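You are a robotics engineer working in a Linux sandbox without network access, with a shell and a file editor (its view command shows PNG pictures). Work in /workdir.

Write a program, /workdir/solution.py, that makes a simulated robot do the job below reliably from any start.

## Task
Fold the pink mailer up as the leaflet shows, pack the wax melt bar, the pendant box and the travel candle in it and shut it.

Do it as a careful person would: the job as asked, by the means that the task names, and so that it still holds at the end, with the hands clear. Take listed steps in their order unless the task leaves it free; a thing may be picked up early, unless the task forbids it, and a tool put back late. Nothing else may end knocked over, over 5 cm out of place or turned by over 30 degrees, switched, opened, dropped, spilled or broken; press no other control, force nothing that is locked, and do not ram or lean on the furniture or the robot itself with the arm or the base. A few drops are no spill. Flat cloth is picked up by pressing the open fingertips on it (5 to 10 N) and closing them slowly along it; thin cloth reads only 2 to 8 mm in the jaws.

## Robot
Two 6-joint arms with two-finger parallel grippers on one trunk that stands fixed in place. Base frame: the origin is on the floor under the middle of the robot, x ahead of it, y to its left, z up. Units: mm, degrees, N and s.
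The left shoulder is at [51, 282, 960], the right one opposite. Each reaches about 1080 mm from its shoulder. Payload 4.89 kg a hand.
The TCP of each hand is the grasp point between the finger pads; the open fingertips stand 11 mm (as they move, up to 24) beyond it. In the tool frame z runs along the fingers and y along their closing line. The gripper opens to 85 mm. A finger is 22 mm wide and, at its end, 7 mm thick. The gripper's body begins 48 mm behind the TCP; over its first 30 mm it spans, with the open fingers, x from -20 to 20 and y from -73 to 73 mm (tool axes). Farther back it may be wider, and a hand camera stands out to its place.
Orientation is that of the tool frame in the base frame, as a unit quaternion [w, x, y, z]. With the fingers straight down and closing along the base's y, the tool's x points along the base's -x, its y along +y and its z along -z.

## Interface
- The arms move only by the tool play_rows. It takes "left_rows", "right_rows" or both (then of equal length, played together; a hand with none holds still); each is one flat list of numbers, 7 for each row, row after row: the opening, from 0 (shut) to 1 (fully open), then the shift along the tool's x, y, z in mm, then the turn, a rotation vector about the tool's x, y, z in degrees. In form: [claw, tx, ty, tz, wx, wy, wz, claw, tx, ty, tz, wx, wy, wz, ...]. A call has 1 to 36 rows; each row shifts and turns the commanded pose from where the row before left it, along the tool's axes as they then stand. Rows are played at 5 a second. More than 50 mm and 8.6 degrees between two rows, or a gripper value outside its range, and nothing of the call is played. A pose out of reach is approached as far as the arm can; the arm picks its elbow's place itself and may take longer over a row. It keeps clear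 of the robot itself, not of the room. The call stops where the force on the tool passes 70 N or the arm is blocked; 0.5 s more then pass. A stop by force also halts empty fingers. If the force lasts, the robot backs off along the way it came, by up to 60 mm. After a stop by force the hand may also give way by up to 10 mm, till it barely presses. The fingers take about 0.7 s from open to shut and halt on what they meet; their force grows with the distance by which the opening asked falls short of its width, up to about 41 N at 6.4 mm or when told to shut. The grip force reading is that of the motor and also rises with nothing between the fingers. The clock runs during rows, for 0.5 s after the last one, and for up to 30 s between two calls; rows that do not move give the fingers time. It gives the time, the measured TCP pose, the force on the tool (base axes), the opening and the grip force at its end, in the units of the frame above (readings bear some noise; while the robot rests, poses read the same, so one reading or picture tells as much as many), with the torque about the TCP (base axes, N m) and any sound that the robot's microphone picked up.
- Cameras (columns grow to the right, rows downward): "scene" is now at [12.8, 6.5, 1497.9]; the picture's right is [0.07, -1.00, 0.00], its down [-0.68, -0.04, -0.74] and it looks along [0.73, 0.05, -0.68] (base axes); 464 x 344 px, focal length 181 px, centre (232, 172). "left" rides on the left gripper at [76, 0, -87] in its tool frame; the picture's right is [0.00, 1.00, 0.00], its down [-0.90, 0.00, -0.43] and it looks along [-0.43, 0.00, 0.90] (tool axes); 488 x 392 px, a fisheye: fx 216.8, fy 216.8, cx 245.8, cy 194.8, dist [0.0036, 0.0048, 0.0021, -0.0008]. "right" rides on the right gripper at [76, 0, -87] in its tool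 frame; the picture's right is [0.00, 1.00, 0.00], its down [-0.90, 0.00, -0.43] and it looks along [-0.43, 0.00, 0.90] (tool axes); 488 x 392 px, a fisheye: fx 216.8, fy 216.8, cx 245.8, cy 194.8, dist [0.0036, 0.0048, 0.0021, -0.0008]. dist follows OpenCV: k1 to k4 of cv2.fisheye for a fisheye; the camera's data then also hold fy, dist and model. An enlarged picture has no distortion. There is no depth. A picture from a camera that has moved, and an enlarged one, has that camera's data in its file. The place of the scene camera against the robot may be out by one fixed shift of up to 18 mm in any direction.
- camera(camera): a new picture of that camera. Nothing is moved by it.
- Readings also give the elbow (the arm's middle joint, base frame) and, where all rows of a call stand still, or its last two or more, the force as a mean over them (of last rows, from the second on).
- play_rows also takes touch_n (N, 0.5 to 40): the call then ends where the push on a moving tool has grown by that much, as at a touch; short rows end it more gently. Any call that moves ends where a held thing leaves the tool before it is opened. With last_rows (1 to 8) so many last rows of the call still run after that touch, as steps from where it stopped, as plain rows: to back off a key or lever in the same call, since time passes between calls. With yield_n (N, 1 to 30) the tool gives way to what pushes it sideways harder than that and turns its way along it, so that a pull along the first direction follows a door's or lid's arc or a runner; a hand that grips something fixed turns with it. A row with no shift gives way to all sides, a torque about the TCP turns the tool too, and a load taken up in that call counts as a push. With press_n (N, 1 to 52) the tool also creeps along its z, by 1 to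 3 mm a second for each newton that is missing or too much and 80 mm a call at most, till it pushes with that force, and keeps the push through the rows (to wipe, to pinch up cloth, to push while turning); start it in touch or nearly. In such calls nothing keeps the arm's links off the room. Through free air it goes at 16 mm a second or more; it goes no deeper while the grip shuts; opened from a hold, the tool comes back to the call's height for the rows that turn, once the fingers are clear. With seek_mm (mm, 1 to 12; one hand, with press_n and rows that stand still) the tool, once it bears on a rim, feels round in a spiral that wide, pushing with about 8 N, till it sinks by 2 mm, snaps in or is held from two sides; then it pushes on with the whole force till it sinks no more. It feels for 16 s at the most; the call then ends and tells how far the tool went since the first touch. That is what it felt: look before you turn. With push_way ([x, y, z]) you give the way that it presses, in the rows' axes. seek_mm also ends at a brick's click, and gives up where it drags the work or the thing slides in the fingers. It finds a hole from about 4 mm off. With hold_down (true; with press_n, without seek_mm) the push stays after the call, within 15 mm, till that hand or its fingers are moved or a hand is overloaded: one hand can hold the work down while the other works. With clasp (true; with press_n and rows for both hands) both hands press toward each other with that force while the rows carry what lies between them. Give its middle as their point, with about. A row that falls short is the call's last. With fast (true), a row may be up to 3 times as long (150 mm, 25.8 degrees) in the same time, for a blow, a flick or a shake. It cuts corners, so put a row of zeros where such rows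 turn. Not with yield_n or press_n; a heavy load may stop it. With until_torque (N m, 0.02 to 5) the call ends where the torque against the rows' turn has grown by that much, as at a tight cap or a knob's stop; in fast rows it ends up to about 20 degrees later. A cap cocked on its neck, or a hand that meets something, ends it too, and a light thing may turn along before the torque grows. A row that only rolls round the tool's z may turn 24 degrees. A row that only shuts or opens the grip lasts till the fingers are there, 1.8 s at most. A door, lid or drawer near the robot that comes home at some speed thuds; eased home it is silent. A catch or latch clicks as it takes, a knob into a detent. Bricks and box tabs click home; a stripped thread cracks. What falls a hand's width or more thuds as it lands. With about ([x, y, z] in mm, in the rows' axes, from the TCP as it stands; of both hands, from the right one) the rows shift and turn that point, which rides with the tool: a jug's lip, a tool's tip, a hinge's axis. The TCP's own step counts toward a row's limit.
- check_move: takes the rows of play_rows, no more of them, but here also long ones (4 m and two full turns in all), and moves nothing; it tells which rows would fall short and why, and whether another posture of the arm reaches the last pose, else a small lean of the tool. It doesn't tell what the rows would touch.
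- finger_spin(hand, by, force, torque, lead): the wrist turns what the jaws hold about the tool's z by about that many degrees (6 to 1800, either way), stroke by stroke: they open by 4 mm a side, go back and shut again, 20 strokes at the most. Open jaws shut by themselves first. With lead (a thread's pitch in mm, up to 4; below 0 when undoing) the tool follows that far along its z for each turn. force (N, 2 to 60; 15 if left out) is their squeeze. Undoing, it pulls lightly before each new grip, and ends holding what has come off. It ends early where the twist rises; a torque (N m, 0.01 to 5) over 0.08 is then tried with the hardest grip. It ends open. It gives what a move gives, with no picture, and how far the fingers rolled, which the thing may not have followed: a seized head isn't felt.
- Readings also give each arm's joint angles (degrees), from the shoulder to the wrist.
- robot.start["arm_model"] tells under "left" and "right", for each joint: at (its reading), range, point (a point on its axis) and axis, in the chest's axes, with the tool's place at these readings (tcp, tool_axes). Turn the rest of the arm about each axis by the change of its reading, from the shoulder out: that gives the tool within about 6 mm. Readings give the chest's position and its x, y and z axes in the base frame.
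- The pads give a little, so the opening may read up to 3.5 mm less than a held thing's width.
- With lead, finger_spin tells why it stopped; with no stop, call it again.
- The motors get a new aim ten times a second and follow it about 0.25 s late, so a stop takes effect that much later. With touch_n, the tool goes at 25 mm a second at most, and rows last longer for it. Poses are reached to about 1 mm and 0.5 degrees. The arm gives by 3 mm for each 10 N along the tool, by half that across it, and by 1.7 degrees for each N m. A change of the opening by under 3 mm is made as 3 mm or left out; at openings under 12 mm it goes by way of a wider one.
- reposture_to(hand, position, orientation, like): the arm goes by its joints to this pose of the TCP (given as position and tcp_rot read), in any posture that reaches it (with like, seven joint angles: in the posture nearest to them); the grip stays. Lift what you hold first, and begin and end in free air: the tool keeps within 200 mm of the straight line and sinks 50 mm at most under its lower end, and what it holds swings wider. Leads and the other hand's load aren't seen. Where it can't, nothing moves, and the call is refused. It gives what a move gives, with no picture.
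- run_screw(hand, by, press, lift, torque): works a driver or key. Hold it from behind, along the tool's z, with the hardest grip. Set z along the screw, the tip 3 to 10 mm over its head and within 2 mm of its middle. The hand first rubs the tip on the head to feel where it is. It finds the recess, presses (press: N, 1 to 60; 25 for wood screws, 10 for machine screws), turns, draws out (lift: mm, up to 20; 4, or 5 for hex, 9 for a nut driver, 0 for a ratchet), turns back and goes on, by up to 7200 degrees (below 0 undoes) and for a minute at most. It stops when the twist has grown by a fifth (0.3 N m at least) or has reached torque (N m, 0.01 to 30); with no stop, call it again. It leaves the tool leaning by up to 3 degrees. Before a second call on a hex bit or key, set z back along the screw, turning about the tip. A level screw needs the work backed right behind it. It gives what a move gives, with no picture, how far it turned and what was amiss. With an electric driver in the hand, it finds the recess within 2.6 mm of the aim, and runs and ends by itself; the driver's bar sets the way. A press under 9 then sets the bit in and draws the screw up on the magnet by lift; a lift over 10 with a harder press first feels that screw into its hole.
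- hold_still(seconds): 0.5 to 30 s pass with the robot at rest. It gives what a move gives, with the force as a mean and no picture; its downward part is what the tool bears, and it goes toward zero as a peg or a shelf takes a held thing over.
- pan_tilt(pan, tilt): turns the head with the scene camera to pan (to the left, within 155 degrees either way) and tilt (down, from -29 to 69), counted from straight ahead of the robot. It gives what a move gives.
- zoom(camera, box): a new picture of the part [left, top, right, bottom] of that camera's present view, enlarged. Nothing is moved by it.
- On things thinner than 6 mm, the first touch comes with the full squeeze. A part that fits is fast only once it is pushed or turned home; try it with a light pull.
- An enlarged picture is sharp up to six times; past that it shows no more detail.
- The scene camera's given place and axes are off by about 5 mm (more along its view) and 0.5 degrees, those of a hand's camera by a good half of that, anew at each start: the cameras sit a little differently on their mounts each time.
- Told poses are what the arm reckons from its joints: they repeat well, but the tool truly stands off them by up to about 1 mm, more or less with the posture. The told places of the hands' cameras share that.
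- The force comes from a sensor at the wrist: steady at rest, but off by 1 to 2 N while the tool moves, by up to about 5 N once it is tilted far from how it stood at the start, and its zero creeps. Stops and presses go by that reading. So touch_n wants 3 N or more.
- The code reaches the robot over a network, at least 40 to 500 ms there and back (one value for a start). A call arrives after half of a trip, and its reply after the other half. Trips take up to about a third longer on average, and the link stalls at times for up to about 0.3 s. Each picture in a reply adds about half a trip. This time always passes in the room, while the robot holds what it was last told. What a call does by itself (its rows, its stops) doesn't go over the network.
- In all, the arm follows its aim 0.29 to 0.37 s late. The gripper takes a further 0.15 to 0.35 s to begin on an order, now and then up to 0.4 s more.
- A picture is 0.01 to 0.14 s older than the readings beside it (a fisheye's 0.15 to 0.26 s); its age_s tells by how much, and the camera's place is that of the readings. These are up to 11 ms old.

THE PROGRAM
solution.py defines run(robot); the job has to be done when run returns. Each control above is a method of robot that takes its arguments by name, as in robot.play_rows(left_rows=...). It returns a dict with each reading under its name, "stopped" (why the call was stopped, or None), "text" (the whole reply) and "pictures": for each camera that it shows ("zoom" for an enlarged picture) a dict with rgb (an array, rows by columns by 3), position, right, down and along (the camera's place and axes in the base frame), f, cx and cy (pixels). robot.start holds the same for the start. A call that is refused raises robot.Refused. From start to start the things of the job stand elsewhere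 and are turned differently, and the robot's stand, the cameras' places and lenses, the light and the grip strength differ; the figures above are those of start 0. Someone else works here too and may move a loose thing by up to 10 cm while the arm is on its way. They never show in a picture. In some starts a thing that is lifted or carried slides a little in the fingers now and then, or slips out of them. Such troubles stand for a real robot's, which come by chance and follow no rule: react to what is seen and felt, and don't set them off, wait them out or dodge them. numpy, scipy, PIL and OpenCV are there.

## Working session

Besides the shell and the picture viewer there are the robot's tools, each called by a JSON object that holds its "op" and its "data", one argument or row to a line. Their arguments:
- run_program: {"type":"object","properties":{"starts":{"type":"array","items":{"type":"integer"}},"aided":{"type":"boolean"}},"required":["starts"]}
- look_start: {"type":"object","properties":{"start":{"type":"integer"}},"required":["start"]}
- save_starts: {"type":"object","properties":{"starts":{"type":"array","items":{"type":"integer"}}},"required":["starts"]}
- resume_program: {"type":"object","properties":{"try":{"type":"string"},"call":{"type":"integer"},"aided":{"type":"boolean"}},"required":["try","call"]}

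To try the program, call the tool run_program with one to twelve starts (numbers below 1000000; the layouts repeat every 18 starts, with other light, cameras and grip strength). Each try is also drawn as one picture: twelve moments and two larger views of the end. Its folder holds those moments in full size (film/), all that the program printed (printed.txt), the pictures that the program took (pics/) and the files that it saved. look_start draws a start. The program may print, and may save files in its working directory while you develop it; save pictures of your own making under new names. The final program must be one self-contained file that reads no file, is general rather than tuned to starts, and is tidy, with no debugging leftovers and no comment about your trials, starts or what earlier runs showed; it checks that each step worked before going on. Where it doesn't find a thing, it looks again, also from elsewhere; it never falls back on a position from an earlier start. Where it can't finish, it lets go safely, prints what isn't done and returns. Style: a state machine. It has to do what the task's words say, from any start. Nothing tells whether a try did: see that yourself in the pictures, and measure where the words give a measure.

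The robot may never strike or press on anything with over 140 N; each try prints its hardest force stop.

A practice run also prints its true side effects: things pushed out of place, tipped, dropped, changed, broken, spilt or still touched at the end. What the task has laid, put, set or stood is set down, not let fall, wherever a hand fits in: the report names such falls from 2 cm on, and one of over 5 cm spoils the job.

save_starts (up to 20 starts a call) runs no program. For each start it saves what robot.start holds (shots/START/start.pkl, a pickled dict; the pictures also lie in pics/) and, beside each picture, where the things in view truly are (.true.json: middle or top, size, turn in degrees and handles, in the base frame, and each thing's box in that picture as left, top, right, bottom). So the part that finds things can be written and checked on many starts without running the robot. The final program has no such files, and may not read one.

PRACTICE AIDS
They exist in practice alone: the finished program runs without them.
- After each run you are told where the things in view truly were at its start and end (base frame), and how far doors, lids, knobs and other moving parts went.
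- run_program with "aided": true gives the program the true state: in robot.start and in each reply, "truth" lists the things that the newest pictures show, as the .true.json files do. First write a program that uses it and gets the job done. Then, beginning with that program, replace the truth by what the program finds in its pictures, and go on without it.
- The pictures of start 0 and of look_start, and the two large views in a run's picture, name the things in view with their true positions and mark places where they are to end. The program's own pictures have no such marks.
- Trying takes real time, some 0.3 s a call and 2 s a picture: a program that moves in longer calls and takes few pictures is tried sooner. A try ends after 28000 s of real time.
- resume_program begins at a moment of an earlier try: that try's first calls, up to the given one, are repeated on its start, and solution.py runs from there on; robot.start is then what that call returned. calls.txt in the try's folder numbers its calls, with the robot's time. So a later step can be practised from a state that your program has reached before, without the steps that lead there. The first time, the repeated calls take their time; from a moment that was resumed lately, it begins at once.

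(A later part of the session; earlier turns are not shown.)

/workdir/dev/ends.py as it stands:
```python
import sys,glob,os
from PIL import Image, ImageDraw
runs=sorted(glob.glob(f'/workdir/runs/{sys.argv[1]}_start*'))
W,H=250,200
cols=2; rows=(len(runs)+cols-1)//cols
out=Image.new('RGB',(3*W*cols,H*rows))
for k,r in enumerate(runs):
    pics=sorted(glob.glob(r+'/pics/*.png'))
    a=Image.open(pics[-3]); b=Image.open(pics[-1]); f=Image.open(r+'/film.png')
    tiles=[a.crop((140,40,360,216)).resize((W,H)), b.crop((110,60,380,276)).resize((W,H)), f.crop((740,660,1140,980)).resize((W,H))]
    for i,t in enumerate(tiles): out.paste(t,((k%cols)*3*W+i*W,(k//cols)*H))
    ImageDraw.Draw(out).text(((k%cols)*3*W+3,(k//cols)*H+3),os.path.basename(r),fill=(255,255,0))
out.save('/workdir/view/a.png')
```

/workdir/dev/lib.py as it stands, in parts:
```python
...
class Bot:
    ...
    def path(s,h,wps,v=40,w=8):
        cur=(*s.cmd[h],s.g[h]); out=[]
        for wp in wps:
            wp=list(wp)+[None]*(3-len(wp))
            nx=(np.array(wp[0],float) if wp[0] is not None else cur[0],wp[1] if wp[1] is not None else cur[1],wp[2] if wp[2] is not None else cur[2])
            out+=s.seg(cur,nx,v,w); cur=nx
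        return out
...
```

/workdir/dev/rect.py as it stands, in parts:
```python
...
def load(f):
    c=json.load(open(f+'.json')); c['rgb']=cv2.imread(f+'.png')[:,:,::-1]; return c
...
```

{"op": "run_program", "data": {
  "starts": [6000,6019,6038,6057,6076,6095,6114,6133]
}}

```text
start 6000: the program ran to its end; ended at 896 s after 316 calls; force stops 0; side effects: none; picture: runs/089_start6000/film.png
truly, at the start (base frame, mm): pink mailer middle [789.0, 186.0, 741.0], turned -128.0 degrees; wax melt bar middle [856.0, -139.0, 752.0], turned -88.0 degrees; pink mailer inside top [792.0, 184.0, 743.0], turned -128.0 degrees; pendant box middle [771.0, -138.0, 752.0], turned -95.0 degrees; travel candle middle [686.0, -137.0, 752.0], turned -85.0 degrees; pink mailer front wall middle [720.0, 241.0, 741.0], turned to 0.0 degrees (shut 90.0, open 0.0); pink mailer left front ear middle [792.0, 329.0, 741.0], turned to -0.0 degrees (shut 90.0, open 0.0); order tray middle [771.0, -138.0, 745.0], turned -91.0 degrees; pink mailer right front ear middle [651.0, 151.0, 741.0], turned to -0.0 degrees (shut 90.0, open 0.0); pink mailer left outer wall middle [868.0, 286.0, 741.0], turned to -0.0 degrees (shut 90.0, open 0.0); pink mailer left wall top middle [891.0, 315.0, 741.0], turned to 0.0 degrees (shut 90.0, open 0.0); pink mailer left inner wall middle [914.0, 344.0, 741.0], turned to 0.0 degrees (shut 90.0, open 0.0); pink mailer right inner wall middle [664.0, 28.0, 741.0], turned to 0.0 degrees (shut 90.0, open 0.0); pink mailer right outer wall middle [710.0, 86.0, 741.0], turned to -0.0 degrees (shut 90.0, open 0.0); pink mailer right wall top middle [687.0, 57.0, 741.0], turned to 0.0 degrees (shut 90.0, open 0.0); pink mailer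 back wall middle [858.0, 131.0, 741.0], turned to -0.0 degrees (shut 90.0, open 0.0)
truly, at the end (base frame, mm): pink mailer middle [699.0, 170.0, 741.0], turned -91.0 degrees; pink mailer right wall top middle [698.0, 80.0, 810.0], turned to 90.0 degrees (shut 90.0, open 0.0); pink mailer right outer wall middle [698.0, 77.0, 776.0], turned to 89.6 degrees (shut 90.0, open 0.0); pink mailer right lid wing middle [699.0, 89.0, 782.0], turned to 92.2 degrees (shut 90.0, open 0.0); pink mailer left wall top middle [700.0, 260.0, 809.0], turned to 90.8 degrees (shut 90.0, open 0.0); pink mailer left outer wall middle [700.0, 264.0, 776.0], turned to 89.6 degrees (shut 90.0, open 0.0); pink mailer left inner wall middle [700.0, 256.0, 776.0], turned to 88.6 degrees (shut 90.0, open 0.0); order tray middle [771.0, -138.0, 745.0], turned -91.0 degrees; pink mailer lid middle [699.0, 170.0, 807.0], turned to 91.4 degrees (shut 90.0, open 0.0); pink mailer front wall middle [644.0, 171.0, 775.0], turned to 89.3 degrees (shut 90.0, open 0.0)
truly, parts that move: pink mailer front wall turns from 90 (shut) to 0 (open) degrees: 0 at the start, -3.1 to 90.1 on the way, 89.3 at the end; pink mailer left front ear turns from 90 (shut) to 0 (open) degrees: -0 at the start, -0 to 154.9 on the way, 89.5 at the end; pink mailer right front ear turns from 90 (shut) to 0 (open) degrees: -0 at the start, -0 to 155.5 on the way, 89.5 at the end; pink mailer left outer wall turns from 90 (shut) to 0 (open) degrees: -0 at the start, -0 to 90.4 on the way, 89.6 at the end; pink mailer left wall top turns from 90 (shut) to 0 (open) degrees: 0 at the start, 0 to 99.2 on the way, 90.8 at the end; pink mailer left inner wall turns from 90 (shut) to 0 (open) degrees: 0 at the start, 0 to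 108.9 on the way, 88.6 at the end; pink mailer right inner wall turns from 90 (shut) to 0 (open) degrees: 0 at the start, 0 to 108.7 on the way, 89.4 at the end; pink mailer right outer wall turns from 90 (shut) to 0 (open) degrees: -0 at the start, -0 to 90.4 on the way, 89.6 at the end
Did not manage to take the wax melt bar (try 1).
The mailer is folded, packed and shut.

start 6019: the program ran to its end; ended at 814 s after 360 calls; force stops 0; side effects: none; picture: runs/089_start6019/film.png
truly, at the start (base frame, mm): pink mailer middle [735.0, 146.0, 741.0], turned -58.0 degrees; wax melt bar middle [860.0, -179.0, 752.0], turned -87.0 degrees; pink mailer inside top [739.0, 149.0, 743.0], turned -58.0 degrees; pendant box middle [775.0, -178.0, 752.0], turned -94.0 degrees; travel candle middle [690.0, -177.0, 752.0], turned -84.0 degrees; pink mailer left front ear middle [601.0, 196.0, 741.0], turned to -0.0 degrees (shut 90.0, open 0.0); pink mailer left inner wall middle [628.0, 317.0, 741.0], turned to 0.0 degrees (shut 90.0, open 0.0); pink mailer left wall top middle [647.0, 286.0, 741.0], turned to 0.0 degrees (shut 90.0, open 0.0); pink mailer left outer wall middle [667.0, 254.0, 741.0], turned to -0.0 degrees (shut 90.0, open 0.0); pink mailer front wall middle [661.0, 100.0, 741.0], turned to 0.0 degrees (shut 90.0, open 0.0); pink mailer left back ear middle [748.0, 289.0, 741.0], turned to 0.0 degrees (shut 90.0, open 0.0); order tray middle [775.0, -178.0, 745.0], turned -90.0 degrees; pink mailer back wall middle [810.0, 194.0, 741.0], turned to -0.0 degrees (shut 90.0, open 0.0); pink mailer left lid wing middle [825.0, 330.0, 741.0], turned to 0.0 degrees (shut 90.0, open 0.0); pink mailer right front ear middle [723.0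, 4.0, 741.0], turned to -0.0 degrees (shut 90.0, open 0.0); pink mailer lid middle [883.0, 240.0, 741.0], turned to -0.0 degrees (shut 90.0, open 0.0)
truly, at the end (base frame, mm): pink mailer middle [696.0, 171.0, 741.0], turned -89.0 degrees; pink mailer right wall top middle [697.0, 80.0, 810.0], turned to 88.5 degrees (shut 90.0, open 0.0); pink mailer right outer wall middle [697.0, 77.0, 776.0], turned to 89.6 degrees (shut 90.0, open 0.0); pink mailer right lid wing middle [698.0, 90.0, 782.0], turned to 92.5 degrees (shut 90.0, open 0.0); pink mailer left wall top middle [695.0, 261.0, 810.0], turned to 89.3 degrees (shut 90.0, open 0.0); pink mailer left outer wall middle [695.0, 264.0, 776.0], turned to 89.6 degrees (shut 90.0, open 0.0); pink mailer left inner wall middle [695.0, 257.0, 776.0], turned to 90.1 degrees (shut 90.0, open 0.0); pink mailer lid middle [696.0, 171.0, 807.0], turned to 91.3 degrees (shut 90.0, open 0.0); order tray middle [776.0, -178.0, 745.0], turned -90.0 degrees; pink mailer front wall middle [641.0, 170.0, 775.0], turned to 89.3 degrees (shut 90.0, open 0.0)
truly, parts that move: pink mailer left front ear turns from 90 (shut) to 0 (open) degrees: -0 at the start, -0 to 153.3 on the way, 89.5 at the end; pink mailer left inner wall turns from 90 (shut) to 0 (open) degrees: 0 at the start, 0 to 109.5 on the way, 90.1 at the end; pink mailer left wall top turns from 90 (shut) to 0 (open) degrees: 0 at the start, 0 to 99.5 on the way, 89.3 at the end; pink mailer left outer wall turns from 90 (shut) to 0 (open) degrees: -0 at the start, -0 to 90.4 on the way, 89.6 at the end; pink mailer front wall turns from 90 (shut) to 0 (open) degrees: 0 at the start, -3.1 to 90 on the way, 89.3 at the end; pink mailer left back ear turns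 from 90 (shut) to 0 (open) degrees: 0 at the start, -70.6 to 155.8 on the way, 89.5 at the end; pink mailer back wall turns from 90 (shut) to 0 (open) degrees: -0 at the start, -0.4 to 158.8 on the way, 91.1 at the end; pink mailer left lid wing turns from 90 (shut) to 0 (open) degrees: 0 at the start, 0 to 155.9 on the way, 92.3 at the end
Did not manage to take the pendant box (try 1).
The mailer is folded, packed and shut.

start 6038: the program ran to its end; ended at 886 s after 337 calls; force stops 0; side effects: none; picture: runs/089_start6038/film.png
truly, at the start (base frame, mm): pink mailer middle [742.0, 244.0, 741.0], turned -78.0 degrees; wax melt bar middle [920.0, 6.0, 752.0], turned 10.0 degrees; pink mailer inside top [746.0, 245.0, 743.0], turned -78.0 degrees; pendant box middle [930.0, -78.0, 752.0], turned 3.0 degrees; travel candle middle [940.0, -163.0, 752.0], turned 13.0 degrees; pink mailer left front ear middle [634.0, 338.0, 741.0], turned to -0.0 degrees (shut 90.0, open 0.0); pink mailer front wall middle [656.0, 226.0, 741.0], turned to 0.0 degrees (shut 90.0, open 0.0); pink mailer left outer wall middle [716.0, 369.0, 741.0], turned to -0.0 degrees (shut 90.0, open 0.0); pink mailer left wall top middle [708.0, 406.0, 741.0], turned to 0.0 degrees (shut 90.0, open 0.0); pink mailer left inner wall middle [700.0, 442.0, 741.0], turned to 0.0 degrees (shut 90.0, open 0.0); pink mailer right inner wall middle [783.0, 47.0, 741.0], turned to 0.0 degrees (shut 90.0, open 0.0); pink mailer right front ear middle [681.0, 115.0, 741.0], turned to -0.0 degrees (shut 90.0, open 0.0); pink mailer left back ear middle [803.0, 374.0, 741.0], turned to 0.0 degrees (shut 90.0, open 0.0); order tray middle [930.0, -78.0, 745.0], turned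 7.0 degrees; pink mailer right wall top middle [776.0, 83.0, 741.0], turned to 0.0 degrees (shut 90.0, open 0.0); pink mailer back wall middle [828.0, 263.0, 741.0], turned to -0.0 degrees (shut 90.0, open 0.0)
truly, at the end (base frame, mm): pink mailer right wall top middle [695.0, 80.0, 810.0], turned to 89.5 degrees (shut 90.0, open 0.0); pink mailer right outer wall middle [695.0, 77.0, 776.0], turned to 89.6 degrees (shut 90.0, open 0.0); pink mailer right lid wing middle [696.0, 89.0, 782.0], turned to 92.2 degrees (shut 90.0, open 0.0); pink mailer left wall top middle [695.0, 260.0, 810.0], turned to 86.4 degrees (shut 90.0, open 0.0); pink mailer left outer wall middle [695.0, 264.0, 776.0], turned to 89.6 degrees (shut 90.0, open 0.0); pink mailer left inner wall middle [695.0, 256.0, 776.0], turned to 93.0 degrees (shut 90.0, open 0.0); pink mailer lid middle [695.0, 170.0, 807.0], turned to 91.4 degrees (shut 90.0, open 0.0); pink mailer front wall middle [640.0, 170.0, 775.0], turned to 89.3 degrees (shut 90.0, open 0.0); order tray middle [929.0, -79.0, 745.0], turned 7.0 degrees
truly, parts that move: pink mailer left front ear turns from 90 (shut) to 0 (open) degrees: -0 at the start, -0 to 154.3 on the way, 89.5 at the end; pink mailer front wall turns from 90 (shut) to 0 (open) degrees: 0 at the start, -3 to 90 on the way, 89.3 at the end; pink mailer left outer wall turns from 90 (shut) to 0 (open) degrees: -0 at the start, -0 to 90.4 on the way, 89.6 at the end; pink mailer left wall top turns from 90 (shut) to 0 (open) degrees: 0 at the start, 0 to 99.3 on the way, 86.4 at the end; pink mailer left inner wall turns from 90 (shut) to 0 (open) degrees: 0 at the start, 0 to 110.1 on the way, 93 at the end; pink mailer right inner wall turns from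 90 (shut) to 0 (open) degrees: 0 at the start, 0 to 109.3 on the way, 89.9 at the end; pink mailer right front ear turns from 90 (shut) to 0 (open) degrees: -0 at the start, -0 to 154.3 on the way, 89.8 at the end; pink mailer left back ear turns from 90 (shut) to 0 (open) degrees: 0 at the start, -72.5 to 159.4 on the way, 89.5 at the end
Did not manage to take the pendant box (try 1).
The mailer is folded, packed and shut.

start 6057: the program ran to its end; ended at 796 s after 338 calls; force stops 0; side effects: none; picture: runs/089_start6057/film.png
truly, at the start (base frame, mm): pink mailer middle [754.0, 175.0, 741.0], turned -85.0 degrees; wax melt bar middle [932.0, -257.0, 752.0], turned 169.0 degrees; pink mailer inside top [758.0, 176.0, 743.0], turned -85.0 degrees; pendant box middle [953.0, -175.0, 752.0], turned 162.0 degrees; travel candle middle [974.0, -93.0, 752.0], turned 172.0 degrees; pink mailer front wall middle [666.0, 168.0, 741.0], turned to 0.0 degrees (shut 90.0, open 0.0); pink mailer left front ear middle [658.0, 281.0, 741.0], turned to -0.0 degrees (shut 90.0, open 0.0); pink mailer right front ear middle [677.0, 54.0, 741.0], turned to -0.0 degrees (shut 90.0, open 0.0); pink mailer left outer wall middle [743.0, 302.0, 741.0], turned to -0.0 degrees (shut 90.0, open 0.0); pink mailer left wall top middle [739.0, 339.0, 741.0], turned to 0.0 degrees (shut 90.0, open 0.0); pink mailer left inner wall middle [736.0, 376.0, 741.0], turned to 0.0 degrees (shut 90.0, open 0.0); pink mailer right inner wall middle [771.0, -26.0, 741.0], turned to 0.0 degrees (shut 90.0, open 0.0); pink mailer right outer wall middle [765.0, 48.0, 741.0], turned to -0.0 degrees (shut 90.0, open 0.0)
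truly, at the end (base frame, mm): pink mailer middle [697.0, 169.0, 741.0], turned -90.0 degrees; pink mailer right wall top middle [697.0, 79.0, 810.0], turned to 89.7 degrees (shut 90.0, open 0.0); pink mailer right outer wall middle [697.0, 75.0, 776.0], turned to 89.6 degrees (shut 90.0, open 0.0); pink mailer right lid wing middle [698.0, 88.0, 782.0], turned to 92.7 degrees (shut 90.0, open 0.0); pink mailer left wall top middle [697.0, 259.0, 810.0], turned to 88.2 degrees (shut 90.0, open 0.0); pink mailer left outer wall middle [697.0, 263.0, 776.0], turned to 89.6 degrees (shut 90.0, open 0.0); pink mailer left inner wall middle [697.0, 255.0, 776.0], turned to 91.2 degrees (shut 90.0, open 0.0); pink mailer lid middle [697.0, 169.0, 807.0], turned to 91.4 degrees (shut 90.0, open 0.0); pink mailer front wall middle [642.0, 169.0, 775.0], turned to 89.3 degrees (shut 90.0, open 0.0); order tray middle [953.0, -175.0, 745.0], turned 166.0 degrees
truly, parts that move: pink mailer front wall turns from 90 (shut) to 0 (open) degrees: 0 at the start, -3.2 to 90.1 on the way, 89.3 at the end; pink mailer left front ear turns from 90 (shut) to 0 (open) degrees: -0 at the start, -0 to 151.4 on the way, 89.5 at the end; pink mailer right front ear turns from 90 (shut) to 0 (open) degrees: -0 at the start, -0 to 155.2 on the way, 89.5 at the end; pink mailer left outer wall turns from 90 (shut) to 0 (open) degrees: -0 at the start, -0 to 90.4 on the way, 89.6 at the end; pink mailer left wall top turns from 90 (shut) to 0 (open) degrees: 0 at the start, 0 to 99.4 on the way, 88.2 at the end; pink mailer left inner wall turns from 90 (shut) to 0 (open) degrees: 0 at the start, 0 to 109.8 on the way, 91.2 at the end; pink mailer right inner wall turns from 90 (shut) to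 0 (open) degrees: 0 at the start, 0 to 109.1 on the way, 89.7 at the end; pink mailer right outer wall turns from 90 (shut) to 0 (open) degrees: -0 at the start, -0 to 90.4 on the way, 89.6 at the end
The mailer is folded, packed and shut.

start 6076: the program ran to its end; ended at 872 s after 374 calls; force stops 0; side effects: none; picture: runs/089_start6076/film.png
truly, at the start (base frame, mm): pink mailer middle [768.0, 226.0, 741.0], turned -123.0 degrees; wax melt bar middle [986.0, -119.0, 752.0], turned -78.0 degrees; pink mailer inside top [771.0, 224.0, 743.0], turned -123.0 degrees; pendant box middle [902.0, -133.0, 752.0], turned -85.0 degrees; travel candle middle [819.0, -146.0, 752.0], turned -75.0 degrees; pink mailer right front ear middle [633.0, 179.0, 741.0], turned to -0.0 degrees (shut 90.0, open 0.0); pink mailer front wall middle [694.0, 274.0, 741.0], turned to 0.0 degrees (shut 90.0, open 0.0); pink mailer right outer wall middle [698.0, 120.0, 741.0], turned to -0.0 degrees (shut 90.0, open 0.0); pink mailer right wall top middle [678.0, 89.0, 741.0], turned to 0.0 degrees (shut 90.0, open 0.0); pink mailer right inner wall middle [658.0, 58.0, 741.0], turned to 0.0 degrees (shut 90.0, open 0.0); pink mailer left front ear middle [758.0, 369.0, 741.0], turned to -0.0 degrees (shut 90.0, open 0.0); pink mailer right back ear middle [778.0, 84.0, 741.0], turned to 0.0 degrees (shut 90.0, open 0.0)
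truly, at the end (base frame, mm): pink mailer middle [696.0, 170.0, 741.0], turned -90.0 degrees; pink mailer right wall top middle [696.0, 80.0, 809.0], turned to 92.9 degrees (shut 90.0, open 0.0); pink mailer right outer wall middle [696.0, 76.0, 776.0], turned to 89.6 degrees (shut 90.0, open 0.0); pink mailer right lid wing middle [697.0, 89.0, 782.0], turned to 92.2 degrees (shut 90.0, open 0.0); pink mailer left wall top middle [696.0, 260.0, 809.0], turned to 90.4 degrees (shut 90.0, open 0.0); pink mailer left outer wall middle [696.0, 263.0, 776.0], turned to 89.6 degrees (shut 90.0, open 0.0); pink mailer left inner wall middle [696.0, 256.0, 776.0], turned to 89.0 degrees (shut 90.0, open 0.0); pink mailer lid middle [696.0, 170.0, 807.0], turned to 91.4 degrees (shut 90.0, open 0.0); pink mailer front wall middle [641.0, 170.0, 775.0], turned to 89.3 degrees (shut 90.0, open 0.0); order tray middle [902.0, -133.0, 745.0], turned -81.0 degrees
truly, parts that move: pink mailer right front ear turns from 90 (shut) to 0 (open) degrees: -0 at the start, -0 to 154.4 on the way, 89.5 at the end; pink mailer front wall turns from 90 (shut) to 0 (open) degrees: 0 at the start, -3 to 90 on the way, 89.3 at the end; pink mailer right outer wall turns from 90 (shut) to 0 (open) degrees: -0 at the start, -0.1 to 90.4 on the way, 89.6 at the end; pink mailer right wall top turns from 90 (shut) to 0 (open) degrees: 0 at the start, 0 to 99.2 on the way, 92.9 at the end; pink mailer right inner wall turns from 90 (shut) to 0 (open) degrees: 0 at the start, 0 to 109 on the way, 86.5 at the end; pink mailer left front ear turns from 90 (shut) to 0 (open) degrees: -0 at the start, -0 to 154.8 on the way, 89.5 at the end; pink mailer right back ear turns from 90 (shut) to 0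 (open) degrees: 0 at the start, -71.9 to 159.9 on the way, 89.5 at the end; pink mailer back wall turns from 90 (shut) to 0 (open) degrees: -0 at the start, -0.3 to 159.2 on the way, 91 at the end
The mailer is folded, packed and shut.

start 6095: the program ran to its end; ended at 758 s after 296 calls; force stops 0; side effects: none; picture: runs/089_start6095/film.png
truly, at the start (base frame, mm): pink mailer middle [747.0, 59.0, 741.0], turned -85.0 degrees; wax melt bar middle [742.0, -408.0, 752.0], turned -170.0 degrees; pink mailer inside top [751.0, 60.0, 743.0], turned -85.0 degrees; pendant box middle [732.0, -324.0, 752.0], turned -177.0 degrees; travel candle middle [723.0, -240.0, 752.0], turned -167.0 degrees; pink mailer left front ear middle [650.0, 165.0, 741.0], turned to -0.0 degrees (shut 90.0, open 0.0); pink mailer front wall middle [660.0, 51.0, 741.0], turned to 0.0 degrees (shut 90.0, open 0.0); pink mailer left outer wall middle [735.0, 186.0, 741.0], turned to -0.0 degrees (shut 90.0, open 0.0); pink mailer left wall top middle [732.0, 224.0, 741.0], turned to 0.0 degrees (shut 90.0, open 0.0); pink mailer left inner wall middle [728.0, 260.0, 741.0], turned to 0.0 degrees (shut 90.0, open 0.0); order tray middle [732.0, -324.0, 745.0], turned -173.0 degrees; pink mailer right front ear middle [672.0, -62.0, 741.0], turned to -0.0 degrees (shut 90.0, open 0.0); pink mailer left back ear middle [823.0, 181.0, 741.0], turned to 0.0 degrees (shut 90.0, open 0.0); pink mailer back wall middle [835.0, 68.0, 741.0], turned to -0.0 degrees (shut 90.0, open 0.0); pink mailer right inner wall middle [766.0, -141.0, 741.0], turned to 0.0 degrees (shut 90.0, open 0.0); pink mailer right outer wall middle [759.0, -68.0, 741.0], turned to -0.0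 degrees (shut 90.0, open 0.0)
truly, at the end (base frame, mm): pink mailer middle [695.0, 169.0, 741.0], turned -90.0 degrees; pink mailer right wall top middle [695.0, 79.0, 810.0], turned to 88.9 degrees (shut 90.0, open 0.0); pink mailer right outer wall middle [695.0, 76.0, 776.0], turned to 89.6 degrees (shut 90.0, open 0.0); pink mailer right lid wing middle [697.0, 89.0, 782.0], turned to 93.6 degrees (shut 90.0, open 0.0); pink mailer left wall top middle [695.0, 260.0, 810.0], turned to 88.6 degrees (shut 90.0, open 0.0); pink mailer left outer wall middle [695.0, 263.0, 776.0], turned to 89.6 degrees (shut 90.0, open 0.0); pink mailer left inner wall middle [695.0, 256.0, 776.0], turned to 90.8 degrees (shut 90.0, open 0.0); pink mailer lid middle [695.0, 169.0, 807.0], turned to 91.4 degrees (shut 90.0, open 0.0); pink mailer front wall middle [641.0, 170.0, 775.0], turned to 89.3 degrees (shut 90.0, open 0.0); order tray middle [732.0, -324.0, 745.0], turned -173.0 degrees
truly, parts that move: pink mailer left front ear turns from 90 (shut) to 0 (open) degrees: -0 at the start, -0 to 155.3 on the way, 89.5 at the end; pink mailer front wall turns from 90 (shut) to 0 (open) degrees: 0 at the start, -3.1 to 90.1 on the way, 89.3 at the end; pink mailer left outer wall turns from 90 (shut) to 0 (open) degrees: -0 at the start, -0 to 90.4 on the way, 89.6 at the end; pink mailer left wall top turns from 90 (shut) to 0 (open) degrees: 0 at the start, 0 to 99.3 on the way, 88.6 at the end; pink mailer left inner wall turns from 90 (shut) to 0 (open) degrees: 0 at the start, 0 to 109.8 on the way, 90.8 at the end; pink mailer right front ear turns from 90 (shut) to 0 (open) degrees: -0 at the start, -0 to 153.4 on the way, 89.5 at the end; pink mailer left back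 ear turns from 90 (shut) to 0 (open) degrees: 0 at the start, -71.8 to 159.7 on the way, 89.5 at the end; pink mailer back wall turns from 90 (shut) to 0 (open) degrees: -0 at the start, -0.4 to 159.2 on the way, 91 at the end
The mailer is folded, packed and shut.

start 6114: the program ran to its end; ended at 766 s after 296 calls; force stops 0; side effects: none; picture: runs/089_start6114/film.png
truly, at the start (base frame, mm): pink mailer middle [772.0, 235.0, 741.0], turned -101.0 degrees; wax melt bar middle [784.0, -279.0, 752.0], turned -159.0 degrees; pink mailer inside top [776.0, 234.0, 743.0], turned -101.0 degrees; pendant box middle [759.0, -198.0, 752.0], turned -166.0 degrees; travel candle middle [733.0, -117.0, 752.0], turned -156.0 degrees; order tray middle [759.0, -198.0, 745.0], turned -162.0 degrees; pink mailer left front ear middle [709.0, 364.0, 741.0], turned to -0.0 degrees (shut 90.0, open 0.0); pink mailer front wall middle [686.0, 252.0, 741.0], turned to 0.0 degrees (shut 90.0, open 0.0); pink mailer left outer wall middle [797.0, 360.0, 741.0], turned to -0.0 degrees (shut 90.0, open 0.0); pink mailer left wall top middle [804.0, 397.0, 741.0], turned to 0.0 degrees (shut 90.0, open 0.0); pink mailer right front ear middle [665.0, 140.0, 741.0], turned to -0.0 degrees (shut 90.0, open 0.0); pink mailer left inner wall middle [811.0, 433.0, 741.0], turned to 0.0 degrees (shut 90.0, open 0.0); pink mailer left back ear middle [879.0, 330.0, 741.0], turned to 0.0 degrees (shut 90.0, open 0.0); yellow rainbow t-shirt middle [994.0, -349.0, 773.0], its own corners (two of the hem, then the upper outer ends) [[928.0, -352.0, 741.0], [984.0, -354.0, 741.0], [1022.0, -448.0, 741.0], [936.0, -271.0, 746.0]], the middle of its top edge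 [1077.0, -355.0, 742.0], 20% lying open; pink mailer right outer wall middle [747.0, 110.0, 741.0], turned to -0.0 degrees (shut 90.0, open 0.0); pink mailer back wall middle [859.0, 218.0, 741.0], turned to -0.0 degrees (shut 90.0, open 0.0)
truly, at the end (base frame, mm): pink mailer middle [699.0, 170.0, 741.0], turned -89.0 degrees; pink mailer right wall top middle [701.0, 79.0, 809.0], turned to 90.4 degrees (shut 90.0, open 0.0); pink mailer right outer wall middle [701.0, 76.0, 776.0], turned to 89.6 degrees (shut 90.0, open 0.0); pink mailer left wall top middle [698.0, 260.0, 810.0], turned to 89.3 degrees (shut 90.0, open 0.0); pink mailer right lid wing middle [702.0, 88.0, 782.0], turned to 91.6 degrees (shut 90.0, open 0.0); pink mailer left outer wall middle [698.0, 263.0, 776.0], turned to 89.6 degrees (shut 90.0, open 0.0); pink mailer left inner wall middle [698.0, 256.0, 776.0], turned to 90.1 degrees (shut 90.0, open 0.0); pink mailer lid middle [700.0, 170.0, 807.0], turned to 91.3 degrees (shut 90.0, open 0.0); order tray middle [759.0, -198.0, 745.0], turned -162.0 degrees; pink mailer front wall middle [645.0, 169.0, 775.0], turned to 89.3 degrees (shut 90.0, open 0.0)
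truly, parts that move: pink mailer left front ear turns from 90 (shut) to 0 (open) degrees: -0 at the start, -0 to 152.5 on the way, 89.5 at the end; pink mailer front wall turns from 90 (shut) to 0 (open) degrees: 0 at the start, -3.1 to 89.9 on the way, 89.3 at the end; pink mailer left outer wall turns from 90 (shut) to 0 (open) degrees: -0 at the start, -0.3 to 90.4 on the way, 89.6 at the end; pink mailer left wall top turns from 90 (shut) to 0 (open) degrees: 0 at the start, 0 to 99.4 on the way, 89.3 at the end; pink mailer right front ear turns from 90 (shut) to 0 (open) degrees: -0 at the start, -0 to 156.3 on the way, 89.6 at the end; pink mailer left inner wall turns from 90 (shut) to 0 (open) degrees: 0 at the start, 0 to 109.4 on the way, 90.1 at the end; pink mailer left back ear turns from 90 (shut) to 0 (open) degrees: 0 at the start, -72.3 to 158.8 on the way, 89.5 at the end; pink mailer right outer wall turns from 90 (shut) to 0 (open) degrees: -0 at the start, -0 to 90.4 on the way, 89.6 at the end
The mailer is folded, packed and shut.

start 6133: the program ran to its end; ended at 800 s after 303 calls; force stops 0; side effects: none; picture: runs/089_start6133/film.png
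truly, at the start (base frame, mm): pink mailer middle [732.0, 306.0, 741.0], turned -76.0 degrees; wax melt bar middle [725.0, -94.0, 752.0], turned 15.0 degrees; pink mailer inside top [735.0, 307.0, 743.0], turned -76.0 degrees; pendant box middle [742.0, -177.0, 752.0], turned 8.0 degrees; travel candle middle [760.0, -260.0, 752.0], turned 18.0 degrees; order tray middle [742.0, -177.0, 745.0], turned 12.0 degrees; pink mailer left front ear middle [620.0, 395.0, 741.0], turned to -0.0 degrees (shut 90.0, open 0.0); pink mailer front wall middle [647.0, 285.0, 741.0], turned to 0.0 degrees (shut 90.0, open 0.0); pink mailer left outer wall middle [700.0, 430.0, 741.0], turned to -0.0 degrees (shut 90.0, open 0.0); pink mailer left wall top middle [691.0, 466.0, 741.0], turned to 0.0 degrees (shut 90.0, open 0.0); pink mailer left inner wall middle [682.0, 502.0, 741.0], turned to 0.0 degrees (shut 90.0, open 0.0); pink mailer right front ear middle [676.0, 175.0, 741.0], turned to -0.0 degrees (shut 90.0, open 0.0); pink mailer left back ear middle [787.0, 438.0, 741.0], turned to 0.0 degrees (shut 90.0, open 0.0); pink mailer back wall middle [817.0, 328.0, 741.0], turned to -0.0 degrees (shut 90.0, open 0.0); pink mailer right outer wall middle [763.0, 183.0, 741.0], turned to -0.0 degrees (shut 90.0, open 0.0); pink mailer right inner wall middle [781.0, 111.0, 741.0], turned to 0.0 degrees (shut 90.0, open 0.0)
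truly, at the end (base frame, mm): pink mailer middle [697.0, 170.0, 741.0], turned -89.0 degrees; pink mailer right wall top middle [698.0, 80.0, 809.0], turned to 92.6 degrees (shut 90.0, open 0.0); pink mailer right outer wall middle [698.0, 76.0, 776.0], turned to 89.6 degrees (shut 90.0, open 0.0); pink mailer right lid wing middle [699.0, 88.0, 782.0], turned to 90.8 degrees (shut 90.0, open 0.0); pink mailer left wall top middle [696.0, 260.0, 810.0], turned to 86.4 degrees (shut 90.0, open 0.0); pink mailer left outer wall middle [696.0, 263.0, 776.0], turned to 89.6 degrees (shut 90.0, open 0.0); pink mailer left inner wall middle [696.0, 256.0, 776.0], turned to 92.9 degrees (shut 90.0, open 0.0); pink mailer lid middle [697.0, 170.0, 807.0], turned to 91.4 degrees (shut 90.0, open 0.0); order tray middle [743.0, -177.0, 745.0], turned 12.0 degrees; pink mailer front wall middle [643.0, 169.0, 775.0], turned to 89.3 degrees (shut 90.0, open 0.0)
truly, parts that move: pink mailer left front ear turns from 90 (shut) to 0 (open) degrees: -0 at the start, -0 to 152.3 on the way, 89.5 at the end; pink mailer front wall turns from 90 (shut) to 0 (open) degrees: 0 at the start, -2.9 to 90 on the way, 89.3 at the end; pink mailer left outer wall turns from 90 (shut) to 0 (open) degrees: -0 at the start, -2.2 to 90.4 on the way, 89.6 at the end; pink mailer left wall top turns from 90 (shut) to 0 (open) degrees: 0 at the start, 0 to 99.4 on the way, 86.4 at the end; pink mailer left inner wall turns from 90 (shut) to 0 (open) degrees: 0 at the start, 0 to 109.3 on the way, 92.9 at the end; pink mailer right front ear turns from 90 (shut) to 0 (open) degrees: -0 at the start, -0 to 157.8 on the way, 90 at the end; pink mailer left back ear turns from 90 (shut) to 0 (open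) degrees: 0 at the start, -70.6 to 155.7 on the way, 89.5 at the end; pink mailer back wall turns from 90 (shut) to 0 (open) degrees: -0 at the start, -0.3 to 158.8 on the way, 91 at the end
The mailer is folded, packed and shut.
```

```bash
cd /workdir && cmp solution.py solution_089.py && wc -l solution.py && python3 dev/ends.py 089 && ls view
```

```text
1490 solution.py
a.png
b.png
ends051.png
left0.png
left1.png
right0.png
right1.png
scene0.png
scene1.png
```

View /workdir/view/a.png

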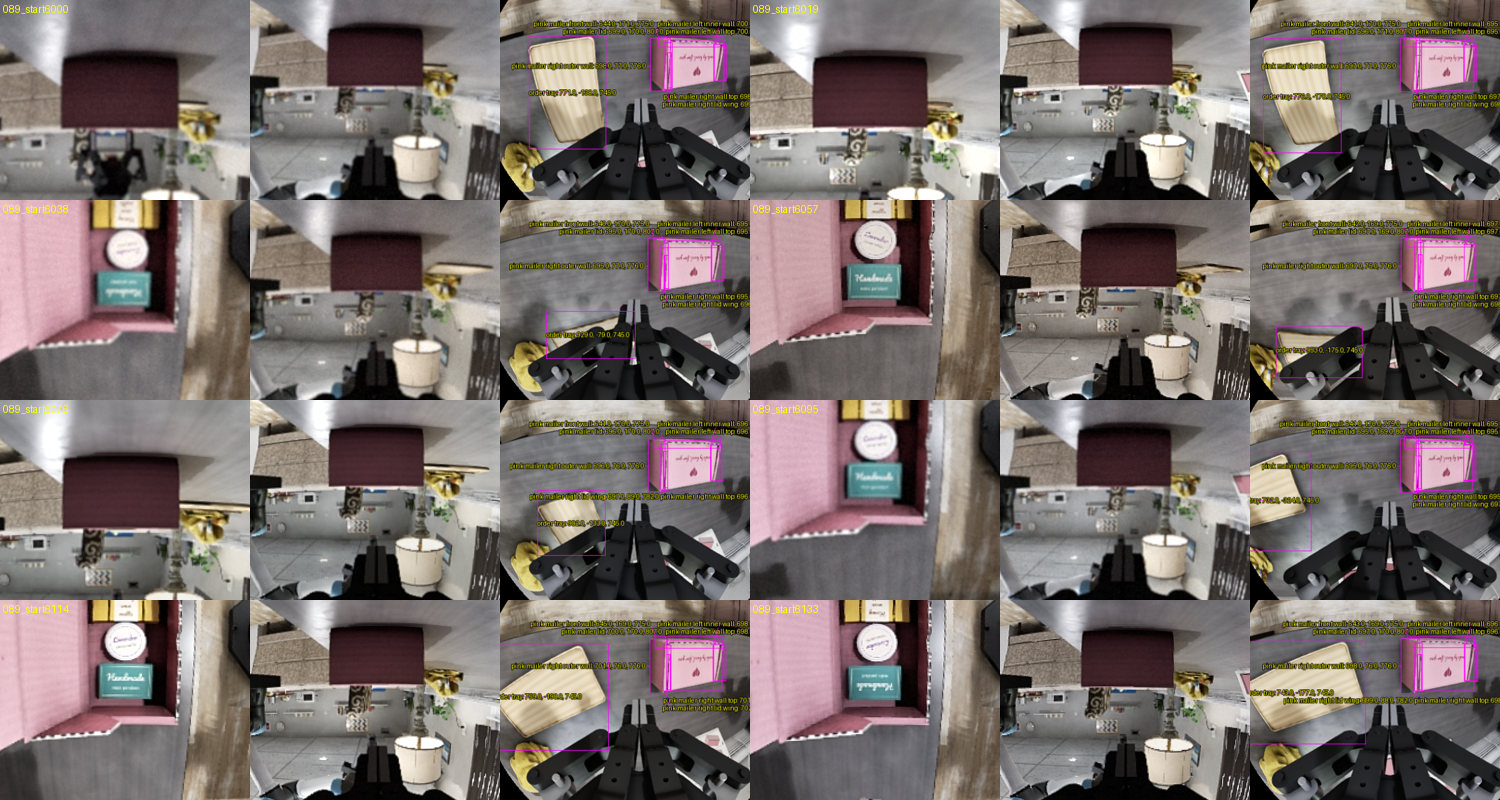

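```bash
cd /workdir && cat dev/ends.py; cat dev/s.sh; ls -d tries/089* 2>/dev/null || ls
```

```text
import sys,glob,os
from PIL import Image, ImageDraw
runs=sorted(glob.glob(f'/workdir/runs/{sys.argv[1]}_start*'))
W,H=250,200
cols=2; rows=(len(runs)+cols-1)//cols
out=Image.new('RGB',(3*W*cols,H*rows))
for k,r in enumerate(runs):
    pics=sorted(glob.glob(r+'/pics/*.png'))
    a=Image.open(pics[-3]); b=Image.open(pics[-1]); f=Image.open(r+'/film.png')
    tiles=[a.crop((140,40,360,216)).resize((W,H)), b.crop((110,60,380,276)).resize((W,H)), f.crop((740,660,1140,980)).resize((W,H))]
    for i,t in enumerate(tiles): out.paste(t,((k%cols)*3*W+i*W,(k//cols)*H))
    ImageDraw.Draw(out).text(((k%cols)*3*W+3,(k//cols)*H+3),os.path.basename(r),fill=(255,255,0))
out.save('/workdir/view/a.png')
#!/bin/bash
# s.sh RUN 'state regex' : compact log of one state
sed -n "/^== $2/,/^=> $2/p" /workdir/runs/$1/log.txt | sed -E 's/play_rows //; s/ +/ /g; s/\[ /[/g; s/the commanded pose now.*//; s/the force on the tool changed by as much as was asked/touch/' | cut -c1-${3:-170}
__pycache__
dev
pics
runs
shots
solution.py
solution_050.py
solution_055.py
solution_070.py
solution_082.py
solution_089.py
src
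src_040
src_041
src_043
src_047
src_050
src_055
src_068
src_070
src_082
src_089
start0
view
```

```bash
cd /workdir && cat > dev/ends.py <<'EOF'
import sys,glob,os,json
from PIL import Image, ImageDraw
runs=sorted(glob.glob(f'/workdir/runs/{sys.argv[1]}_start*'))
W,H=250,200
cols=2; rows=(len(runs)+cols-1)//cols
out=Image.new('RGB',(3*W*cols,H*rows))
for k,r in enumerate(runs):
    pics=sorted(glob.glob(r+'/pics/*.png'))
    down=[p for p in pics if p.endswith('_left.png') and os.path.exists(p[:-4]+'.json') and json.load(open(p[:-4]+'.json'))['along'][2]<-0.7]
    a=Image.open(down[-1]); b=Image.open(pics[-1]); f=Image.open(r+'/film.png')
    tiles=[a.crop((130,0,380,200)).resize((W,H)), b.crop((110,60,380,276)).resize((W,H)), f.crop((740,660,1140,980)).resize((W,H))]
    for i,t in enumerate(tiles): out.paste(t,((k%cols)*3*W+i*W,(k//cols)*H))
    ImageDraw.Draw(out).text(((k%cols)*3*W+3,(k//cols)*H+3),os.path.basename(r),fill=(255,255,0))
out.save('/workdir/view/a.png')
EOF
python3 dev/ends.py 089; for r in runs/089_*; do echo "== $r"; cat $r/printed.txt | cut -c1-200; done
```

```text
== runs/089_start6000
Did not manage to take the wax melt bar (try 1).
The mailer is folded, packed and shut.
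== runs/089_start6019
Did not manage to take the pendant box (try 1).
The mailer is folded, packed and shut.
== runs/089_start6038
Did not manage to take the pendant box (try 1).
The mailer is folded, packed and shut.
== runs/089_start6057
The mailer is folded, packed and shut.
== runs/089_start6076
The mailer is folded, packed and shut.
== runs/089_start6095
The mailer is folded, packed and shut.
== runs/089_start6114
The mailer is folded, packed and shut.
== runs/089_start6133
The mailer is folded, packed and shut.
```

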